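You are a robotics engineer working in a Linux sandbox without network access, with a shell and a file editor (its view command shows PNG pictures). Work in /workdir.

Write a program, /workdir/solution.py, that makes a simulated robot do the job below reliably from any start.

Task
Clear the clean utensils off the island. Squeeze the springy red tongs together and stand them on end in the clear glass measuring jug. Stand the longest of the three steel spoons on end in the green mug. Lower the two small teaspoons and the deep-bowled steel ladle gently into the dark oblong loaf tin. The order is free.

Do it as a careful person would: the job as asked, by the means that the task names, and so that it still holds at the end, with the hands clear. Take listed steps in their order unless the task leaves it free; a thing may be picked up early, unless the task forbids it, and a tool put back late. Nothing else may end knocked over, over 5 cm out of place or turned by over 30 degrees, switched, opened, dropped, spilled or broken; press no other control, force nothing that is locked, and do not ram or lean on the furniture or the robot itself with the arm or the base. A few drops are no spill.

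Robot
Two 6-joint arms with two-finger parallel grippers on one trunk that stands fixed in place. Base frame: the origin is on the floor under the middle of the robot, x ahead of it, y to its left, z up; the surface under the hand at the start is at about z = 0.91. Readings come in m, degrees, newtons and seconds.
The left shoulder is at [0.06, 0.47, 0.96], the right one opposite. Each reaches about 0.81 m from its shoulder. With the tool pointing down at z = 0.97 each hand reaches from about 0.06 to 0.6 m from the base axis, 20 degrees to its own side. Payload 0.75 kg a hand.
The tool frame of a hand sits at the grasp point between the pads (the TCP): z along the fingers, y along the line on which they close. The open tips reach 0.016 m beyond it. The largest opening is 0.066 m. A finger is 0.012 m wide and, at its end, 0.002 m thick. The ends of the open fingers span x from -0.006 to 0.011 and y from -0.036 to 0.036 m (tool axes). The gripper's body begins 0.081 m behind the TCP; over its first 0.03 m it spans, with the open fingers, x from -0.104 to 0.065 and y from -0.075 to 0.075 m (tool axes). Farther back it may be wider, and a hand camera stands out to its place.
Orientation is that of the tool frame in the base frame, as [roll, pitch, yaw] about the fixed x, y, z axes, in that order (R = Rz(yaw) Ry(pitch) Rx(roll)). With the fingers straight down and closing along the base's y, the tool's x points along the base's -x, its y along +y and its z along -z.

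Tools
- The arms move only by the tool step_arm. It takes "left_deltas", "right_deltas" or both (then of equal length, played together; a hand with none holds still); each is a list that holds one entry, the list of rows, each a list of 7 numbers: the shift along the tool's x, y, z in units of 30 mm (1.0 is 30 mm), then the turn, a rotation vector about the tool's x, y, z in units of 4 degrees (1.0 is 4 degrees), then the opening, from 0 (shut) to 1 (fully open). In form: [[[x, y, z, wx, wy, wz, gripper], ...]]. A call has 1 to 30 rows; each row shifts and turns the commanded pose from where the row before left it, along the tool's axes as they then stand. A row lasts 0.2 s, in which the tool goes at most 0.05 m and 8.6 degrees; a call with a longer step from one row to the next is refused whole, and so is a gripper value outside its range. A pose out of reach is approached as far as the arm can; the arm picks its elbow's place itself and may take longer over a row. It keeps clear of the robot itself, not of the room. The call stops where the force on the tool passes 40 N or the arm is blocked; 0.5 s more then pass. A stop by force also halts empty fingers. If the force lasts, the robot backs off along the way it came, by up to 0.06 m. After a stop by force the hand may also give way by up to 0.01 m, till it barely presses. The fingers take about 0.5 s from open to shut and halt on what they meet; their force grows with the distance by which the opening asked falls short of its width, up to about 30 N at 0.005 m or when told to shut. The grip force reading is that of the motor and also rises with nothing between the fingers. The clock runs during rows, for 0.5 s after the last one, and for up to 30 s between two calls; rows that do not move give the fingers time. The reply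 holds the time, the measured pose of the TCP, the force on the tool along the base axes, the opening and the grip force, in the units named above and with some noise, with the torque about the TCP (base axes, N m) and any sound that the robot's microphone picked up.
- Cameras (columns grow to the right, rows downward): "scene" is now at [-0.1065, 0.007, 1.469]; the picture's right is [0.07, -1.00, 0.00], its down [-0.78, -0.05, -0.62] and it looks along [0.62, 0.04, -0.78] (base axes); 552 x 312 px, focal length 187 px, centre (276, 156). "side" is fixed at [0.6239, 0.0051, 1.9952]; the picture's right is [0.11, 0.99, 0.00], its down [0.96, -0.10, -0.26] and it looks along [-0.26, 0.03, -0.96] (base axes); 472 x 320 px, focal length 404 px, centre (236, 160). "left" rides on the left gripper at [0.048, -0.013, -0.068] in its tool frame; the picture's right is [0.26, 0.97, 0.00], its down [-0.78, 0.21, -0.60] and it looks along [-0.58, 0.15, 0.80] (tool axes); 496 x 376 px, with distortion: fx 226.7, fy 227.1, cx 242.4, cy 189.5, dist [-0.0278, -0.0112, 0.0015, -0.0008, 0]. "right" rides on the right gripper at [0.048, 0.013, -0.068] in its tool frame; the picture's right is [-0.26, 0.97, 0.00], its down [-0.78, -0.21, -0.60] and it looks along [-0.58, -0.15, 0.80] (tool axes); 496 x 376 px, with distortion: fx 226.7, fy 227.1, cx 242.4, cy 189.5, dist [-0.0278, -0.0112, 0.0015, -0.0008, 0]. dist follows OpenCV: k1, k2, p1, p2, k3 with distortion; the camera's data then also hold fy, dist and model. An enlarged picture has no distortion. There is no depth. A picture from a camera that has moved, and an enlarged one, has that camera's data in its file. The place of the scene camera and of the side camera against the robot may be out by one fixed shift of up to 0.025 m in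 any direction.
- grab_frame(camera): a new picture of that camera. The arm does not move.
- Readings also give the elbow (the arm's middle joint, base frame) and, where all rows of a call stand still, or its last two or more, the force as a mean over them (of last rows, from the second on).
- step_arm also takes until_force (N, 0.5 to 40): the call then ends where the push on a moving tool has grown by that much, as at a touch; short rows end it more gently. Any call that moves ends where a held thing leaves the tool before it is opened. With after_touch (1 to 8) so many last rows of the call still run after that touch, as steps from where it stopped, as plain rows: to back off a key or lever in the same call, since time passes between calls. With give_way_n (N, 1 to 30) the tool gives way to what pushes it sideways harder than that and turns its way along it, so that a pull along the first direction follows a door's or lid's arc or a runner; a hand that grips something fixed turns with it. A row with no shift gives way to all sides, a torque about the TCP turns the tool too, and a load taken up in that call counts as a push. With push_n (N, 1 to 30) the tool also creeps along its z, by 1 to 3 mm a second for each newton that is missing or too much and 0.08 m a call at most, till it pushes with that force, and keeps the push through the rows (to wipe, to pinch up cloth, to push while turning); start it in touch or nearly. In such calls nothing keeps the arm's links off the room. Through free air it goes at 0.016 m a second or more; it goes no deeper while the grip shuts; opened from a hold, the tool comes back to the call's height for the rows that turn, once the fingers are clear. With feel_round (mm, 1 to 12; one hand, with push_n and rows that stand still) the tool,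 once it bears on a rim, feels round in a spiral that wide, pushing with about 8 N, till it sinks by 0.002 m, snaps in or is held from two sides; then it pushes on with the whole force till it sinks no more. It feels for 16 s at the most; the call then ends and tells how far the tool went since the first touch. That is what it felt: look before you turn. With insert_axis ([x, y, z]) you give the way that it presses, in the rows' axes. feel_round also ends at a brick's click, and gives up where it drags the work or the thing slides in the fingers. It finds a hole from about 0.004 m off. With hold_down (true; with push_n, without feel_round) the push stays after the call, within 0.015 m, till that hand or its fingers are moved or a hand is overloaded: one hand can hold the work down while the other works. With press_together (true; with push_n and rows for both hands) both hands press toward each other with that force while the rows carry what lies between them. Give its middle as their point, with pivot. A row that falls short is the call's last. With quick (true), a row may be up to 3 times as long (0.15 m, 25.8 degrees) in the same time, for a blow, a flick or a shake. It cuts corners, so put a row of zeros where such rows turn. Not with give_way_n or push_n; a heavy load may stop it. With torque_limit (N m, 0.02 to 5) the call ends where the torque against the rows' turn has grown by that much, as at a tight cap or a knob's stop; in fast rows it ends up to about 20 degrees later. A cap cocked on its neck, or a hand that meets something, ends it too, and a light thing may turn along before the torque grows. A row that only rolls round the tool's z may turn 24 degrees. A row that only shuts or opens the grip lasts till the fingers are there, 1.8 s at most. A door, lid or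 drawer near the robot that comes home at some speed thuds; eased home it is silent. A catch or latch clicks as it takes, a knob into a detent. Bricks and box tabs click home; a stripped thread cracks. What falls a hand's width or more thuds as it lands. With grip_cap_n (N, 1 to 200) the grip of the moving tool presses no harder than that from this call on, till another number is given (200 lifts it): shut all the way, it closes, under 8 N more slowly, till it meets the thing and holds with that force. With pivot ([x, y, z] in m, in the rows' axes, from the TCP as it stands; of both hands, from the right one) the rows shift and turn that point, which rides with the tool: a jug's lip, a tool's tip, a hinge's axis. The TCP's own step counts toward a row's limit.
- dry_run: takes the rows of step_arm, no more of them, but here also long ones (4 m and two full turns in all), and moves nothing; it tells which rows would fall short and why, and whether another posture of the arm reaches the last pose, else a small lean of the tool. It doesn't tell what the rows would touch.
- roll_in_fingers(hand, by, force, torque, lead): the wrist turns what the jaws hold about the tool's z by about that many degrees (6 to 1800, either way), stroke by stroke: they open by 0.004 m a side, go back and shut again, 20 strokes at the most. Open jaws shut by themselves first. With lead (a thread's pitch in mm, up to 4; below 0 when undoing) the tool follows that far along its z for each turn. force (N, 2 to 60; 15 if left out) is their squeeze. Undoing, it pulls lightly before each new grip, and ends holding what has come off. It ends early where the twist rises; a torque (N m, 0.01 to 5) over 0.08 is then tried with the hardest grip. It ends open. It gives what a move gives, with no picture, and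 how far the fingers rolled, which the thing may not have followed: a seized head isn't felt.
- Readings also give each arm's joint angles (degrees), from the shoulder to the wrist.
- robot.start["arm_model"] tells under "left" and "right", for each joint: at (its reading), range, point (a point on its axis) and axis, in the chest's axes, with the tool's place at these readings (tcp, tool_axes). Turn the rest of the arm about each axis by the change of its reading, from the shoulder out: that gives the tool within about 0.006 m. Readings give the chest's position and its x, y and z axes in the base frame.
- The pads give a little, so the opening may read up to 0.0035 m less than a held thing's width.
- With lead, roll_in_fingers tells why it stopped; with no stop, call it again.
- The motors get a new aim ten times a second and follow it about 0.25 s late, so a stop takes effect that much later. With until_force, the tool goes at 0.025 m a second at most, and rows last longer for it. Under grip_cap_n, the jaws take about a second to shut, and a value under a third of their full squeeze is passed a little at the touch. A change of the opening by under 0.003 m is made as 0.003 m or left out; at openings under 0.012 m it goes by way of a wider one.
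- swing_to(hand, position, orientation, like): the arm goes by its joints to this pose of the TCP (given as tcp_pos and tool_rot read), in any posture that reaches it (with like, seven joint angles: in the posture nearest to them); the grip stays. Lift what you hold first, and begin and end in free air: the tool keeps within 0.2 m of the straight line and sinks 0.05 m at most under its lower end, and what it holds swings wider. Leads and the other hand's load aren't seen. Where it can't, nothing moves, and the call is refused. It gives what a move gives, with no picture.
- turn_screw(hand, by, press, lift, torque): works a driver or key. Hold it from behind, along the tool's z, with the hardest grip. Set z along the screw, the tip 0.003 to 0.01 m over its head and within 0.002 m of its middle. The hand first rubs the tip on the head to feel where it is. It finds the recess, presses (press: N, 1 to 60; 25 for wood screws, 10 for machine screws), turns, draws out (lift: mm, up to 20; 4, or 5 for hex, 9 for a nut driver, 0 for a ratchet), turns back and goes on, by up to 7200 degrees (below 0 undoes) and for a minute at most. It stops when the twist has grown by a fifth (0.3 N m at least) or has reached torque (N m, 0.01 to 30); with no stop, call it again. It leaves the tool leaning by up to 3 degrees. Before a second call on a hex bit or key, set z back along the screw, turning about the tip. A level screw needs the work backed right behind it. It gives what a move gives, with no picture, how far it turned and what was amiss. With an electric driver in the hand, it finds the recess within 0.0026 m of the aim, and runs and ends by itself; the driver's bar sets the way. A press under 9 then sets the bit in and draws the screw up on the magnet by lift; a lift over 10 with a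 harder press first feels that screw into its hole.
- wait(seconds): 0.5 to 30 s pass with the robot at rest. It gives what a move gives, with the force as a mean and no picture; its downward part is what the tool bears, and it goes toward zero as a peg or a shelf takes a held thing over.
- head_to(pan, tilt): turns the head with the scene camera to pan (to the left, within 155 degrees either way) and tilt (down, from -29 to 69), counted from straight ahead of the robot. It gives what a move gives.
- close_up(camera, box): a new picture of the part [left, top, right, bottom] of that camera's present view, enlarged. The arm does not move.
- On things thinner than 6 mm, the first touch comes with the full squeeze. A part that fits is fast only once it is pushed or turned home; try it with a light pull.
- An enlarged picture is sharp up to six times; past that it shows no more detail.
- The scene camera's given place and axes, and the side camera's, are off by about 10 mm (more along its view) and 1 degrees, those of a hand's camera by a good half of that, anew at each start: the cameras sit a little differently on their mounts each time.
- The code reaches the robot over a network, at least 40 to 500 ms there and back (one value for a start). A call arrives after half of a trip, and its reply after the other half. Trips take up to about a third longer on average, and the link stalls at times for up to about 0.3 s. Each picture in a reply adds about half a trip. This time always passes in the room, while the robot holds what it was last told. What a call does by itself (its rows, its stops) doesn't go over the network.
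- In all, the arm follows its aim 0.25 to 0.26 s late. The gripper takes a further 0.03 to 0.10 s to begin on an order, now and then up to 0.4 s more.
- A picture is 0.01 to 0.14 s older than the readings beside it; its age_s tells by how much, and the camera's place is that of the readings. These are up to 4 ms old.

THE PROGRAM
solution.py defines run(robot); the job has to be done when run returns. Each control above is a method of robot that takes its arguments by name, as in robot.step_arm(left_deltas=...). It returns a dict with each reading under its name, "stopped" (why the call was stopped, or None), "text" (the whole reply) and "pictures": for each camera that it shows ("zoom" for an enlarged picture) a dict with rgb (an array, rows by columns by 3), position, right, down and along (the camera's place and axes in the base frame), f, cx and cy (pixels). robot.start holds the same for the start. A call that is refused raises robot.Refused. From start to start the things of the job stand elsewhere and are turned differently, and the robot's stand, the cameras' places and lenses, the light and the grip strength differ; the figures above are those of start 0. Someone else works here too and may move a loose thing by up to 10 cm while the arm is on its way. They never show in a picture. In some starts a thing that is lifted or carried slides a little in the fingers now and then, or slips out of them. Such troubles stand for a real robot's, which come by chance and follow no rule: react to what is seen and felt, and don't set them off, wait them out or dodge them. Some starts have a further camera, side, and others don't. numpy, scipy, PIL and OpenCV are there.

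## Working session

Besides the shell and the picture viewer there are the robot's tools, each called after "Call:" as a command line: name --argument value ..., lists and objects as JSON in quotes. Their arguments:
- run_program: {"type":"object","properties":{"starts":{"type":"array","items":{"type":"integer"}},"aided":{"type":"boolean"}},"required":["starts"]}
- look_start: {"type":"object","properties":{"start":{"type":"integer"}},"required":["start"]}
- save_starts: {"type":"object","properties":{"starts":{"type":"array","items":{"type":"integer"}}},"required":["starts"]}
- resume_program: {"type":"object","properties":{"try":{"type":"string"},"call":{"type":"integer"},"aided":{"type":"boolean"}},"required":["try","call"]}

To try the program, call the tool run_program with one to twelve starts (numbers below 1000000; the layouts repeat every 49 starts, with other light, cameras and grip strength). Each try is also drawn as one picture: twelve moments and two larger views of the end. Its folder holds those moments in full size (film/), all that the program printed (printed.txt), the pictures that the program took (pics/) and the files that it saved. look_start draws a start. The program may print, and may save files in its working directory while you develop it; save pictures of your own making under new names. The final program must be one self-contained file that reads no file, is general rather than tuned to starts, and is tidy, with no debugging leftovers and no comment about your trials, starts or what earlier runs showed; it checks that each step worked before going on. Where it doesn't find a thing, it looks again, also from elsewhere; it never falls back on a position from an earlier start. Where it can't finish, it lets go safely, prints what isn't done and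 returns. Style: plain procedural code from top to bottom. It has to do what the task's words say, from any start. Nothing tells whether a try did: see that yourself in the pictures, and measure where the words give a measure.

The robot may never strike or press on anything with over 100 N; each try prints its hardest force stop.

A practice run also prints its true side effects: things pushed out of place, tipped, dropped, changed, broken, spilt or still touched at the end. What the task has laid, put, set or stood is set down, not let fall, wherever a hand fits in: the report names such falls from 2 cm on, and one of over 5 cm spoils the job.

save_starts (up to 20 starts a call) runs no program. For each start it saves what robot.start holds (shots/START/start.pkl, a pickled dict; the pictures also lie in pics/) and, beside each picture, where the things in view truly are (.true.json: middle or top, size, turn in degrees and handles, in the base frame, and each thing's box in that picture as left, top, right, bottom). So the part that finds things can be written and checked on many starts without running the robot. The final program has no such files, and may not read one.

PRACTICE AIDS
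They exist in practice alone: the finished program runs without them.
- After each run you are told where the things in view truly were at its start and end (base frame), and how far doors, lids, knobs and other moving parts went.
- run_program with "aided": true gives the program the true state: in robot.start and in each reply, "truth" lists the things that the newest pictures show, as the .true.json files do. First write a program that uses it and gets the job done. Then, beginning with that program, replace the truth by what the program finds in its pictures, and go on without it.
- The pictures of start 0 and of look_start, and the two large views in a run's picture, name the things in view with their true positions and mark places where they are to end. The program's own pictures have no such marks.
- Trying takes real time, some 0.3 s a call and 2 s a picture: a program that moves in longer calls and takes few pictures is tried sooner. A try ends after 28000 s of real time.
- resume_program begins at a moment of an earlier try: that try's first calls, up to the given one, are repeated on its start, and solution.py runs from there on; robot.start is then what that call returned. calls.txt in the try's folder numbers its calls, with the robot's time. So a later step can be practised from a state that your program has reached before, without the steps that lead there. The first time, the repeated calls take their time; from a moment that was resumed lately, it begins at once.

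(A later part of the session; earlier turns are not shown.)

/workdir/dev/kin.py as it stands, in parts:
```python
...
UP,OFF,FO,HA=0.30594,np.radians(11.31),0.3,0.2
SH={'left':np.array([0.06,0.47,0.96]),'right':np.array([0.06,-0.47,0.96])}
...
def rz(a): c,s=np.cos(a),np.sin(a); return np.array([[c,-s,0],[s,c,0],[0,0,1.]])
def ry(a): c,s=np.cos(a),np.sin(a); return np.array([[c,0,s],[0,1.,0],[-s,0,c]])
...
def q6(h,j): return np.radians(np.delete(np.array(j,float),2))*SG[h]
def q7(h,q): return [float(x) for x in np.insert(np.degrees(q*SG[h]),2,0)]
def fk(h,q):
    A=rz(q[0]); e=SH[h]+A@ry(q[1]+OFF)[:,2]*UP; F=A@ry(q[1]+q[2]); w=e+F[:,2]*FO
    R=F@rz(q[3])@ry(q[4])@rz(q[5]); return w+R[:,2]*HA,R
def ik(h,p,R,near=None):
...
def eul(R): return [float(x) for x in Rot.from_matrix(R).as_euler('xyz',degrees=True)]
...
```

```bash
cd /workdir && cat > dev/t5.py <<'E'
import sys; sys.path.insert(0,'dev')
from kin import *; import pickle
np.set_printoptions(precision=2,suppress=True,linewidth=200)
rows=[]
for s in(0,3):
    L=pickle.load(open(f'runs/005_start{s}/log.pkl','rb')); prev={h:q6(h,L[0][2][h+'_joint angles']) for h in SH}
    for n,kw,r,C in L[1:]:
        if r.get('stopped') and s==0: print(r['stopped'])
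        if 'left_joint angles' not in r: continue
        for h in SH:
            q=q6(h,r[h+'_joint angles'])
            if n=='swing_to' and kw['hand']==h:
                qc=ik(h,*C[h],q); rows.append((s,q,q-qc,q-prev[h],fk(h,q)[1]))
                e=np.linalg.norm(fk(h,q)[0]-r[h+'_tcp_pos'])
                if e>0.002: print('fk err',e)
            prev[h]=q
for j in range(6):
    X=[];y=[]
    for s,q,e,d,R in rows:
        if abs(d[j])<np.radians(4): continue
        A=rz(q[0]); zr=R[:,2]@A[:,0]
        X.append([1,np.sin(q[1]+OFF),np.sin(q[1]+q[2]),zr,np.sign(d[j])]); y.append(np.degrees(e[j]))
    X=np.array(X);y=np.array(y); c=np.linalg.lstsq(X,y,rcond=None)[0]; print(j,len(y),c,'rms %.2f'%np.std(X@c-y))
    if j in(1,2):
        X2=np.c_[X[:,[0,1,4]],X[:,1]*X[:,4]]; c=np.linalg.lstsq(X2,y,rcond=None)[0]; print('   ',c,'rms %.2f'%np.std(X2@c-y))
E
python3 dev/t5.py
cat > dev/exp3.py <<'E'
import pickle, time, cv2
LOG=[]; CMD={}
def call(robot,name,**kw):
    try: r=getattr(robot,name)(**kw)
    except robot.Refused as e:
        print(name,'REFUSED',e); return None
    LOG.append((name,kw,r,{h:CMD[h].copy() for h in CMD}))
    if r.get('stopped'): print(len(LOG)-1,name,'STOP',r['stopped'][:80])
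    return r
def swing(robot,h,q):
    p,R=fk(h,q); CMD[h]=q
    return call(robot,'swing_to',hand=h,position=[float(x) for x in p],orientation=eul(R),like=q7(h,q))
def travel(robot,h,q):
    q0=CMD[h]
    for n in range(2,60):
        P=[fk(h,q0+(q-q0)*k/n) for k in range(n+1)]
        rows=np.array([np.r_[a[1].T@(b[0]-a[0])/0.03,np.degrees(Rot.from_matrix(a[1].T@b[1]).as_rotvec())/4,1] for a,b in zip(P,P[1:])])
        if np.linalg.norm(rows[:,:3],axis=1).max()<1.5 and np.linalg.norm(rows[:,3:6],axis=1).max()<2.1: break
    for i in range(0,n,30):
        CMD[h]=q0+(q-q0)*min(n,i+30)/n
        call(robot,'step_arm',**{h+'_deltas':[rows[i:i+30].tolist()]})
def zoom(robot,cam,p,P,w):
    d=np.array(P)-p['position']; z=d@p['along']; H,W=p['rgb'].shape[:2]
    u,v=p['cx']+p['f']*(d@p['right'])/z,p['cy']+p['f']*(d@p['down'])/z
    a=w*p['f']/z; b=a*H/W
    return call(robot,'close_up',camera=cam,box=[max(0,int(u-a)),max(0,int(v-b)),min(W,int(u+a)),min(H,int(v+b))])
def down(yaw,tilt=0): return rz(np.radians(yaw))@ry(np.radians(180-tilt))
def run(robot):
    LOG.append(('start',{},robot.start,{}))
    park={h:ik(h,[0.24,0.56*s,1.2],down(0,10)) for h,s in(('left',1),('right',-1))}
    for h in park: swing(robot,h,park[h])
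    call(robot,'head_to',pan=0,tilt=45)
    sc=call(robot,'grab_frame',camera='scene')['pictures']['scene']
    for y in(-0.2,0.2): zoom(robot,'scene',sc,[0.42,y,0.93],0.45)
    T=LOG[-1][2]['truth']+LOG[-2][2]['truth']+LOG[-3][2]['truth']; done=[]
    for t in T:
        if t['name'] in('spoon','teaspoon','sauce ladle','tongs','loaf tin','measuring jug','mug') and 'centre' in t and t['centre'] not in done:
            done.append(t['centre']); zoom(robot,'scene',sc,t['centre'],0.21)
    tin=[t for t in T if t['name']=='loaf tin'][0]['centre']
    for h,s in(('left',-1),('right',1)):
        C=np.array([tin[0]+0.13,tin[1]+0.1-0.05*s,0.92]); az=np.degrees(np.arctan2(*(C-SH[h])[1::-1]))
        for da,d,z,dh,tilt,roll in[(0,0.33,1.17,0,5,0),(-15,0.5,1.2,50,55,-110),(0,0.42,1.2,10,70,-150),(0,0.55,1.2,0,60,-165),(15,0.42,1.2,-50,45,120)]:
            p=SH[h]+rz(np.radians(az+s*da))[:,0]*d; p[2]=z
            best=None
            for ro in range(-180,180,10):
                R=down(az+s*(da+dh),tilt)@rz(np.radians(ro)); q=ik(h,p,R)
                if q is None or abs(q[5])>np.radians(168) or not 0.2<q[4]<2.15: continue
                c=(C-p)@R@[-0.58,0.15*-s,0.8]-0.002*abs(q[5]-CMD[h][5])
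                if best is None or c>best[0]: best=(c,q)
            if best is None: print('none',h,da,d); continue
            travel(robot,h,best[1]); call(robot,'grab_frame',camera=h)
        travel(robot,h,park[h])
    pickle.dump(LOG,open('log.pkl','wb'))
E
cat dev/kin.py dev/exp3.py > solution.py
```

```text
stopped in row 11 (left hand): the force on the tool changed by as much as was asked; the commanded pose now lies on the row's line, as far along as the tool got
stopped in row 11 (right hand): the force on the tool changed by as much as was asked; the commanded pose now lies on the row's line, as far along as the tool got
stopped in row 1 (right hand): the force on the tool passed its limit at 43 N (the readings are from after the stop); the commanded pose is now the measured one
0 41 [-0.37  0.24  0.31 -0.06 -0.18] rms 0.12
1 40 [-2.41  1.11  3.24  0.14 -1.06] rms 0.14
    [ 0.87  1.1  -0.87 -0.56] rms 0.14
2 52 [ 1.16  0.26 -0.91 -0.15 -0.43] rms 0.15
    [ 0.29  0.12 -0.5   0.16] rms 0.15
3 16 [ 0.25 -0.43 -0.26  0.36 -0.39] rms 0.27
4 52 [-1.28 -0.09  1.38  0.08 -0.25] rms 0.16
5 60 [-0.96 -0.07  0.97  0.11 -0.27] rms 0.25
```

```bash
cd /workdir && ls -la . dev runs && cat dev/kin.py && cat dev/exp3.py
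```

```text
.:
total 36
drwxr-xr-x  7 agent agent 4096 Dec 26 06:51 .
drwxr-xr-x 22 root  root  4096 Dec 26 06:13 ..
drwxr-xr-x  2 agent agent 4096 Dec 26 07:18 dev
drwxr-xr-x  2 agent agent 4096 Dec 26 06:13 pics
drwxr-xr-x  5 agent agent 4096 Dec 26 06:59 runs
drwxr-xr-x 62 agent agent 4096 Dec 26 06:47 shots
-rw-r--r--  1 agent agent 4616 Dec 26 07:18 solution.py
drwxr-xr-x  3 agent agent 4096 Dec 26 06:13 start0

dev:
total 2340
drwxr-xr-x 2 agent agent    4096 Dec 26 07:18 .
drwxr-xr-x 7 agent agent    4096 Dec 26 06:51 ..
-rw-r--r-- 1 agent agent    4059 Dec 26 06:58 exp2.py
-rw-r--r-- 1 agent agent    3017 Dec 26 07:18 exp3.py
-rw-r--r-- 1 agent agent    1599 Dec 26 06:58 kin.py
-rw-r--r-- 1 agent agent 2325363 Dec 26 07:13 m.png
-rw-r--r-- 1 agent agent     599 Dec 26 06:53 mo.py
-rw-r--r-- 1 agent agent     658 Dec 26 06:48 mont.py
-rw-r--r-- 1 agent agent     435 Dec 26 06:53 t1.py
-rw-r--r-- 1 agent agent    2634 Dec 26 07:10 t2.py
-rw-r--r-- 1 agent agent    2881 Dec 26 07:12 t3.py
-rw-r--r-- 1 agent agent    3946 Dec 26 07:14 t4.py
-rw-r--r-- 1 agent agent    1223 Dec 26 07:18 t5.py
-rw-r--r-- 1 agent agent    1038 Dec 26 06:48 tab.py
-rw-r--r-- 1 agent agent     857 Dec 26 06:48 tab2.py
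-rw-r--r-- 1 agent agent    1896 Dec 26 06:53 truecam.py
-rw-r--r-- 1 agent agent    4770 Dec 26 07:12 vis0.py

runs:
total 20
drwxr-xr-x 5 agent agent 4096 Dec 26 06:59 .
drwxr-xr-x 7 agent agent 4096 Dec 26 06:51 ..
drwxr-xr-x 4 agent agent 4096 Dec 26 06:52 004_start0
drwxr-xr-x 4 agent agent 4096 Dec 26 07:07 005_start0
drwxr-xr-x 4 agent agent 4096 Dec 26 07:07 005_start3
import numpy as np
from scipy.spatial.transform import Rotation as Rot
UP,OFF,FO,HA=0.30594,np.radians(11.31),0.3,0.2
SH={'left':np.array([0.06,0.47,0.96]),'right':np.array([0.06,-0.47,0.96])}
SG={'left':np.array([-1,1,1,-1,1,-1.]),'right':np.ones(6)}
def rz(a): c,s=np.cos(a),np.sin(a); return np.array([[c,-s,0],[s,c,0],[0,0,1.]])
def ry(a): c,s=np.cos(a),np.sin(a); return np.array([[c,0,s],[0,1.,0],[-s,0,c]])
def rx(a): c,s=np.cos(a),np.sin(a); return np.array([[1.,0,0],[0,c,-s],[0,s,c]])
def q6(h,j): return np.radians(np.delete(np.array(j,float),2))*SG[h]
def q7(h,q): return [float(x) for x in np.insert(np.degrees(q*SG[h]),2,0)]
def fk(h,q):
    A=rz(q[0]); e=SH[h]+A@ry(q[1]+OFF)[:,2]*UP; F=A@ry(q[1]+q[2]); w=e+F[:,2]*FO
    R=F@rz(q[3])@ry(q[4])@rz(q[5]); return w+R[:,2]*HA,R
def ik(h,p,R,near=None):
    w=np.array(p)-R[:,2]*HA-SH[h]; az=np.arctan2(w[1],w[0]); r=np.hypot(w[0],w[1]); d=np.linalg.norm(w)
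    c=(d*d-UP*UP-FO*FO)/(2*UP*FO)
    if c>1: return None
    b=np.arccos(c); a=np.arctan2(r,w[2])-np.arctan2(FO*np.sin(b),UP+FO*np.cos(b))
    M=(rz(az)@ry(a+b)).T@R
    q5=np.arccos(np.clip(M[2,2],-1,1)); q4=np.arctan2(M[1,2],M[0,2]); qq=np.arctan2(M[2,1],-M[2,0])
    wrap=lambda x:(x+np.pi)%(2*np.pi)-np.pi
    S=[np.array([az,a-OFF,b+OFF,q4,q5,qq]),np.array([az,a-OFF,b+OFF,wrap(q4+np.pi),-q5,wrap(qq+np.pi)])]
    if near is None: near=np.array([0,0,0,0,1.5,0])
    return min(S,key=lambda s:np.abs(s-near)[3:5].sum())
def eul(R): return [float(x) for x in Rot.from_matrix(R).as_euler('xyz',degrees=True)]
def mat(e): return Rot.from_euler('xyz',e,degrees=True).as_matrix()
import pickle, time, cv2
LOG=[]; CMD={}
def call(robot,name,**kw):
    try: r=getattr(robot,name)(**kw)
    except robot.Refused as e:
        print(name,'REFUSED',e); return None
    LOG.append((name,kw,r,{h:CMD[h].copy() for h in CMD}))
    if r.get('stopped'): print(len(LOG)-1,name,'STOP',r['stopped'][:80])
    return r
def swing(robot,h,q):
    p,R=fk(h,q); CMD[h]=q
    return call(robot,'swing_to',hand=h,position=[float(x) for x in p],orientation=eul(R),like=q7(h,q))
def travel(robot,h,q):
    q0=CMD[h]
    for n in range(2,60):
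        P=[fk(h,q0+(q-q0)*k/n) for k in range(n+1)]
        rows=np.array([np.r_[a[1].T@(b[0]-a[0])/0.03,np.degrees(Rot.from_matrix(a[1].T@b[1]).as_rotvec())/4,1] for a,b in zip(P,P[1:])])
        if np.linalg.norm(rows[:,:3],axis=1).max()<1.5 and np.linalg.norm(rows[:,3:6],axis=1).max()<2.1: break
    for i in range(0,n,30):
        CMD[h]=q0+(q-q0)*min(n,i+30)/n
        call(robot,'step_arm',**{h+'_deltas':[rows[i:i+30].tolist()]})
def zoom(robot,cam,p,P,w):
    d=np.array(P)-p['position']; z=d@p['along']; H,W=p['rgb'].shape[:2]
    u,v=p['cx']+p['f']*(d@p['right'])/z,p['cy']+p['f']*(d@p['down'])/z
    a=w*p['f']/z; b=a*H/W
    return call(robot,'close_up',camera=cam,box=[max(0,int(u-a)),max(0,int(v-b)),min(W,int(u+a)),min(H,int(v+b))])
def down(yaw,tilt=0): return rz(np.radians(yaw))@ry(np.radians(180-tilt))
def run(robot):
    LOG.append(('start',{},robot.start,{}))
    park={h:ik(h,[0.24,0.56*s,1.2],down(0,10)) for h,s in(('left',1),('right',-1))}
    for h in park: swing(robot,h,park[h])
    call(robot,'head_to',pan=0,tilt=45)
    sc=call(robot,'grab_frame',camera='scene')['pictures']['scene']
    for y in(-0.2,0.2): zoom(robot,'scene',sc,[0.42,y,0.93],0.45)
    T=LOG[-1][2]['truth']+LOG[-2][2]['truth']+LOG[-3][2]['truth']; done=[]
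    for t in T:
        if t['name'] in('spoon','teaspoon','sauce ladle','tongs','loaf tin','measuring jug','mug') and 'centre' in t and t['centre'] not in done:
            done.append(t['centre']); zoom(robot,'scene',sc,t['centre'],0.21)
    tin=[t for t in T if t['name']=='loaf tin'][0]['centre']
    for h,s in(('left',-1),('right',1)):
        C=np.array([tin[0]+0.13,tin[1]+0.1-0.05*s,0.92]); az=np.degrees(np.arctan2(*(C-SH[h])[1::-1]))
        for da,d,z,dh,tilt,roll in[(0,0.33,1.17,0,5,0),(-15,0.5,1.2,50,55,-110),(0,0.42,1.2,10,70,-150),(0,0.55,1.2,0,60,-165),(15,0.42,1.2,-50,45,120)]:
            p=SH[h]+rz(np.radians(az+s*da))[:,0]*d; p[2]=z
            best=None
            for ro in range(-180,180,10):
                R=down(az+s*(da+dh),tilt)@rz(np.radians(ro)); q=ik(h,p,R)
                if q is None or abs(q[5])>np.radians(168) or not 0.2<q[4]<2.15: continue
                c=(C-p)@R@[-0.58,0.15*-s,0.8]-0.002*abs(q[5]-CMD[h][5])
                if best is None or c>best[0]: best=(c,q)
            if best is None: print('none',h,da,d); continue
            travel(robot,h,best[1]); call(robot,'grab_frame',camera=h)
        travel(robot,h,park[h])
    pickle.dump(LOG,open('log.pkl','wb'))
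```

```bash
cd /workdir && cat dev/vis0.py && cat dev/t3.py && cat dev/t4.py
```

```text
import numpy as np, cv2
from scipy.spatial.transform import Rotation as Rot
TABLE=0.91
EDGE,BUSY,TINT=-1,8,9
def part(points,channel,weight,closed=False):
    p=np.asarray(points,float)
    t=(np.roll(p,-1,0)-np.roll(p,1,0)) if closed else (np.gradient(p,axis=0) if len(p)>1 else p*0+1)
    return np.c_[p,t,np.full(len(p),channel),np.full(len(p),weight/len(p))]
def ring(rx,ry,z,n=24,x=0,a=0,b=360):
    t=np.radians(np.linspace(a,b,n,endpoint=b-a<360)); return np.c_[x+rx*np.cos(t),ry*np.sin(t),np.full(n,z)]
def strip(x,half,z,w):
    return [part(np.c_[x,s*half,z],EDGE,w/2) for s in(-1,1)]+[part(np.c_[x,s*(half+0.009),z],BUSY,-w/3) for s in(-1,1)]
def spoon_model(k):
    x=np.linspace(-0.088,0.027,10); half=np.interp(x,[-0.08,0.029],[0.006,0.0026]); z=np.interp(x,[-0.075,-0.05,-0.026,0,0.027],[0.0025,0.0045,0.008,0.013,0.0165])
    m=strip(x*k,half*k,z*k,0.5)
    m+=[part(np.array([[-0.0945,-0.002,0.003],[-0.0945,0.002,0.003]])*k,EDGE,0.08),part([[-0.0945*k-0.009,0,0.003]],BUSY,-0.08)]
    m+=[part(ring(0.031,0.0195,0.013,16,0.0635,-150,150)*k,EDGE,0.42),part(ring(0.031*k+0.009,0.0195*k+0.01,0.011*k,10,0.0635*k,-140,140),BUSY,-0.25)]
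    return np.vstack(m)
def ladle_model():
    x=np.linspace(-0.092,0.05,12); half=np.interp(x,[-0.095,-0.03,0.02],[0.01,0.007,0.0055]); z=np.interp(x,[-0.095,-0.039,0,0.03,0.066],[0.032,0.019,0.010,0.004,0.002])
    m=strip(x,half,z,0.55)
    m+=[part([[-0.099,-0.006,0.028],[-0.099,0.006,0.028]],EDGE,0.07),part([[-0.112,0,0.025]],BUSY,-0.07)]
    c=ring(0.028,0.028,0,12,0,-140,140); m+=[part(np.c_[0.069+0*c[:,0],c[:,1],0.03+c[:,0]],EDGE,0.28)]
    m+=[part([[0.08,0,0.03],[0.08,0.012,0.035],[0.08,-0.012,0.035],[0.08,0,0.045]],BUSY,0.1)]
    return np.vstack(m)
def tongs_model():
    m=[]
    for s in(-1,1):
        def arm(x,off=0): return np.c_[x,s*(np.interp(x,[-0.127,0.142],[0.0065,0.0345])+off),np.full(len(x),0.015)]
        m+=[part(arm(np.linspace(-0.1,0.037,9)),TINT,0.27),part(arm(np.linspace(0.089,0.138,5)),TINT,0.19),part(arm(np.array([0.045,0.063,0.081,0.148])),TINT,-0.12),part(arm(np.linspace(-0.1,0.13,6),0.028),TINT,-0.1)]
    m+=[part([[-0.127,0,0.026],[-0.137,0,0.015]],TINT,0.08)]
    return np.vstack(m)
def box_ring(a,b,z,n=6):
    u=np.linspace(-0.85,0.85,n); o=np.ones(n)
    return [np.c_[a*u,s*b*o,z*o] for s in(-1,1)]+[np.c_[s*a*o,b*u,z*o] for s in(-1,1)]
def tin_model():
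    m=[part(p,EDGE,0.15) for p in box_ring(0.125,0.065,0.07)]+[part(p,TINT,0.1) for p in box_ring(0.119,0.059,0.07)]+[part(p,TINT,-0.08) for p in box_ring(0.132,0.072,0.07)]
    return np.vstack(m)
def view(p):
    rgb=p['rgb']; f=p['f']
    if 'dist' in p:
        K=np.array([[f,0,p['cx']-.5],[0,p['fy'],p['cy']-.5],[0,0,1]]); N=K.copy(); N[1,1]=f
        rgb=cv2.undistort(rgb,K,np.array(p['dist'],float),None,N)
    R=Rot.from_matrix(np.array([p['right'],p['down'],p['along']]).T).as_matrix()
    return dict(rgb=rgb,eye=np.array(p['position'],float),R=R,f=f,c=np.array([p['cx'],p['cy']]))
def project(v,P):
    d=(np.asarray(P)-v['eye'])@v['R']; return v['c']+v['f']*d[...,:2]/np.maximum(d[...,2:],1e-3)
def cues(v,tint,sigma=1.0):
    rgb=v['rgb'].astype(np.float32)
    g=cv2.GaussianBlur(rgb.mean(2),(0,0),sigma); ref=cv2.dilate(g,np.ones((7,7)))+12
    gx=cv2.Sobel(g,cv2.CV_32F,1,0)/8/ref*sigma; gy=cv2.Sobel(g,cv2.CV_32F,0,1)/8/ref*sigma
    mag=np.hypot(gx,gy); ang=np.arctan2(gy,gx)+np.pi/2
    e=np.maximum(mag-0.008,0); e=e/(e+0.025)*1.2
    M=[e*np.cos(ang-k*np.pi/8)**4 for k in range(8)]+[e]
    s=cv2.GaussianBlur(rgb,(0,0),0.8); r,gr,b=s[...,0],s[...,1],s[...,2]
    if tint=='red': t=((r-np.maximum(gr,b))/(r+10)-0.25)/0.2*((gr-b)/(r+10)<0.15)
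    elif tint=='dark': t=(0.55-g/np.percentile(g,85))/0.15
    else: t=g*0
    return np.array(M+[np.clip(t,0,1)],np.float32)
def widen(M,r):
    if r<1: return np.array([cv2.GaussianBlur(m,(0,0),0.7) for m in M])
    k=cv2.getStructuringElement(cv2.MORPH_ELLIPSE,(2*int(r)+1,)*2)
    return np.array([cv2.GaussianBlur(m if i==BUSY else cv2.dilate(m,k),(0,0),0.5+0.6*r) for i,m in enumerate(M)])
def score(v,M,seen,model,R,t):
    A=np.swapaxes(v['R'].T@R,1,2).astype(np.float32); m=model.astype(np.float32)
    d=m[:,:3]@A+((t-v['eye'])@v['R']).astype(np.float32)[:,None]; g=m[:,3:6]@A
    z=np.maximum(d[...,2],1e-3); x=d[...,0]/z; y=d[...,1]/z
    k=np.rint(np.arctan2(g[...,1]-y*g[...,2],g[...,0]-x*g[...,2])*(8/np.pi)).astype(np.int32)&7
    k=np.where(m[:,6]<0,k,m[:,6].astype(np.int32)); H,W=seen.shape
    u=np.clip(x*v['f']+v['c'][0],0,W-1).astype(np.int32); w=np.clip(y*v['f']+v['c'][1],0,H-1).astype(np.int32)
    s=seen[w,u]; wt=m[:,7]; up=np.maximum(wt,0)
    return (M[k,w,u]*s)@wt+0.3*(1-s)@up, s@up
MOD={'spoon':spoon_model(1),'teaspoon':spoon_model(0.74),'sauce ladle':ladle_model(),'tongs':tongs_model(),'loaf tin':tin_model()}
import sys; sys.path.insert(0,'dev')
from vis0 import *; from kin import *
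import pickle
np.set_printoptions(precision=1,suppress=True,linewidth=200)
rng=np.random.default_rng(0)
def world(things):
    out={}
    for t in things:
        if t['name'] in MOD and 'centre' in t:
            R=rz(np.radians(t['yaw'])); c=np.array([*t['centre'][:2],TABLE])
            if t['name']=='tongs':
                R=rz(np.radians(t['yaw'])); c=c+R@[-0.0075,-0.0145,0]
            m=MOD[t['name']].copy(); m[:,:3]=m[:,:3]@R.T+c; m[:,3:6]=m[:,3:6]@R.T
            out.setdefault({'tongs':'red','loaf tin':'dark'}.get(t['name'],'none'),[]).append(m)
    return {k:np.vstack(x) for k,x in out.items()}
def fitview(v,Wd,hand):
    g=v['rgb'].mean(2); seen=np.ones(g.shape,np.float32)
    if hand:
        m=np.zeros(g.shape,np.uint8)
        P=np.array([[0,85],[160,88],[160,135],[0,376]]); Q=np.array([[330,135],[496,230],[496,376],[360,376],[312,165]])
        for A in(P,Q):
            A=A.copy()
            if hand=='right': A[:,0]=485-A[:,0]; A[:,1]+=8
            cv2.fillPoly(m,[A],1)
        seen=1-cv2.dilate(m,np.ones((15,15))).astype(np.float32)
    seen[:3]=0;seen[-3:]=0;seen[:,:3]=0;seen[:,-3:]=0
    C={k:cues(v,k) for k in Wd}
    X=np.zeros((1,6)); sd=np.r_[[0.012]*3,[0.06]*3]
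    for r,n,sh in[(6,8000,1),(4,5000,.35),(2,4000,.2),(1,4000,.1),(0,3000,.05),(0,3000,.025),(0,3000,.012)]:
        Y=X[rng.integers(len(X),size=n)]+rng.normal(size=(n,6))*sd*sh; Y[:len(X)]=X
        Rm=Rot.from_rotvec(-Y[:,3:]).as_matrix(); t=v['eye']-np.einsum('nij,nj->ni',Rm,v['eye']+Y[:,:3])
        S=sum(score(v,widen(C[k],r),seen,Wd[k],Rm,t)[0] for k in Wd)
        X=Y[np.argsort(-S)[:30]]
    return X[:10].mean(0),S.max()
if __name__=='__main__':
  ims=[]
  for s in(0,3):
    L=pickle.load(open(f'runs/005_start{s}/log.pkl','rb')); Wd=world(L[0][2]['truth'])
    for i,l in enumerate(L):
        if l[0]=='grab_frame':
            h=l[1]['camera']; v=view(l[2]['pictures'][h])
            if h=='scene': continue
            r=[x[2] for x in L[:i] if h+'_tcp_pos' in x[2]][-1]; R=mat(r[h+'_tool_rot']); p=np.array(r[h+'_tcp_pos'])
            if p[2]<1.05 or R[2,2]>-0.9: continue
            x,S=fitview(v,Wd,h); dR=Rot.from_rotvec(x[3:]).as_matrix()
            tcp=v['eye']+x[:3]+dR@(p-v['eye'])
            print(s,h,np.degrees(q6(h,r[h+'_joint angles'])),'S%.2f'%S,'dtcp',(tcp-p)*1000,'rot base',np.degrees(x[3:]),'tool',np.degrees(R.T@x[3:]))
            v2=dict(v,eye=v['eye']+x[:3],R=dR@v['R']); im=v['rgb'][:,:,::-1].copy()
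            for m in Wd.values():
                for vv,col in((v,(0,0,255)),(v2,(0,255,0))):
                    for u in project(vv,m[m[:,7]>0,:3]):
                        if abs(u).max()<2000: cv2.circle(im,tuple(int(a) for a in u),1,col,-1)
            ims.append(im)
  cv2.imwrite('dev/m.png',np.vstack([np.hstack(ims[i:i+3]) for i in(0,3,6)]))
import sys; sys.path.insert(0,'dev')
from t3 import *
from scipy.optimize import least_squares
def seenmask(v,hand):
    g=v['rgb'].mean(2); seen=np.ones(g.shape,np.float32)
    if hand:
        m=np.zeros(g.shape,np.uint8)
        P=np.array([[0,85],[160,88],[160,135],[0,376]]); Q=np.array([[330,135],[496,230],[496,376],[360,376],[312,165]])
        for A in(P,Q):
            A=A.copy()
            if hand=='right': A[:,0]=485-A[:,0]; A[:,1]+=8
            cv2.fillPoly(m,[A],1)
        seen=1-cv2.dilate(m,np.ones((15,15))).astype(np.float32)
    seen[:3]=0;seen[-3:]=0;seen[:,:3]=0;seen[:,-3:]=0
    return seen
def fixedcam(vs,Wd):
    C=[{k:cues(v,k) for k in Wd} for v in vs]; S_=[seenmask(v,None) for v in vs]; e=vs[0]['eye']; piv=np.array([0.45,-0.1,0.92])
    X=np.zeros((1,6)); sd=np.r_[[0.015]*3,[0.015]*3]
    for r,n,sh in[(20,4000,1),(10,3000,.5),(5,3000,.3),(2,3000,.15),(1,3000,.08),(0,3000,.04),(0,3000,.02),(0,3000,.01)]:
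        Y=X[rng.integers(len(X),size=n)]+rng.normal(size=(n,6))*sd*sh*[1,1,1,2,2,2]; Y[:len(X)]=X
        Rm=Rot.from_rotvec(Y[:,3:]).as_matrix(); t=piv+Y[:,:3]-Rm@piv
        S=sum(score(v,widen(c[k],r),s,Wd[k],Rm,t)[0] for k in Wd for v,c,s in zip(vs,C,S_))
        X=Y[np.argsort(-S)[:20]]
    x=X[:5].mean(0); Rm=Rot.from_rotvec(x[3:]).as_matrix(); t=piv+x[:3]-Rm@piv
    return Rm.T,-Rm.T@t
for s in(0,3):
    L=pickle.load(open(f'runs/005_start{s}/log.pkl','rb')); Wd=world(L[0][2]['truth'])
    if s==0:
      cor={}
      for cam in('scene','side'):
        vs=[view(l[2]['pictures']['zoom']) for l in L[:17] if l[0]=='close_up' and l[1]['camera']==cam][:4]
        cor[cam]=fixedcam(vs,Wd); A,b=cor[cam]; print(cam,(A@vs[0]['eye']+b-vs[0]['eye'])*1000,np.degrees(Rot.from_matrix(A).as_rotvec()))
      def tri(i,a,b):
        Ms=0;rh=0
        for cam,j,uv in(('scene',i+1,a),('side',i+2,b)):
            v=view(L[j][2]['pictures']['zoom']); A,bb=cor[cam]; e=A@v['eye']+bb; d=A@v['R']@np.r_[(np.array(uv)-v['c'])/v['f'],1]; d/=np.linalg.norm(d)
            M=np.eye(3)-np.outer(d,d); Ms=Ms+M; rh=rh+M@e
        return np.linalg.solve(Ms,rh)
      f=lambda u,v,c,r:((u-607*c)/1.1,(v-352*r)/1.1)
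      TIPS={}
      for h,i,prs in(('left',25,[(f(1650,164,2,0),f(128,804,0,2)),(f(1646,217,2,0),f(136,899,0,2))]),('right',89,[(f(1394,563,2,1),f(1003,856,1,2)),(f(1399,619,2,1),f(1000,767,1,2))])):
        r=L[i][2]; R=mat(r[h+'_tool_rot']); p=np.array(r[h+'_tcp_pos'])
        if h=='left': prs=[(prs[0][0],prs[1][1]),(prs[1][0],prs[0][1])]
        T=np.array([tri(i,*x) for x in prs]); d=T[0]-T[1]; TIPS[h]=(q6(h,r[h+'_joint angles']),T)
        print(h,'tips mid err',(T.mean(0)-(p+R@[0.0025,0,0.016]))*1000,'gap',np.linalg.norm(d)*1000,'y axis in tool',R.T@d/np.linalg.norm(d)*57)
    for h in('left','right'):
        O=[]
        for i,l in enumerate(L):
            if l[0]=='grab_frame' and l[1]['camera']==h:
                v=view(l[2]['pictures'][h]); r=[x[2] for x in L[:i] if h+'_tcp_pos' in x[2]][-1]; R=mat(r[h+'_tool_rot']); p=np.array(r[h+'_tcp_pos'])
                if p[2]<1.05 or R[2,2]>-0.9: continue
                x,S=fitview(v,Wd,h); O.append((v,q6(h,r[h+'_joint angles']),x))
        def pred(z,v,q):
            p0,R0=fk(h,q); p1,R1=fk(h,q+z[:6]); dR=R1@R0.T
            return p1+dR@(v['eye']-p0)+R1@z[6:9], dR@Rot.from_rotvec(R0@z[9:12]).as_matrix()
        def res(z):
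            o=[z[:6]/0.07,z[6:9]/0.004,z[9:]/0.008]
            for v,q,x in O:
                e,dR=pred(z,v,q); o+=[(e-v['eye']-x[:3])/0.004,(Rot.from_matrix(dR).as_rotvec()-x[3:])/0.015]
            return np.concatenate(o)
        z=least_squares(res,np.zeros(12),loss='soft_l1').x
        print(s,h,'dq',np.degrees(z[:6]),'mount',z[6:9]*1000,np.degrees(z[9:])); rr=res(z)[12:].reshape(-1,6); print(' rms mm,deg',np.sqrt((rr**2).mean(0))*[4,4,4,.86,.86,.86])
        if s==0:
            q,T=TIPS[h]; p,R=fk(h,q+z[:6]); print('  tips err with offsets',(T.mean(0)-(p+R@[0.0025,0,0.016]))*1000)
```

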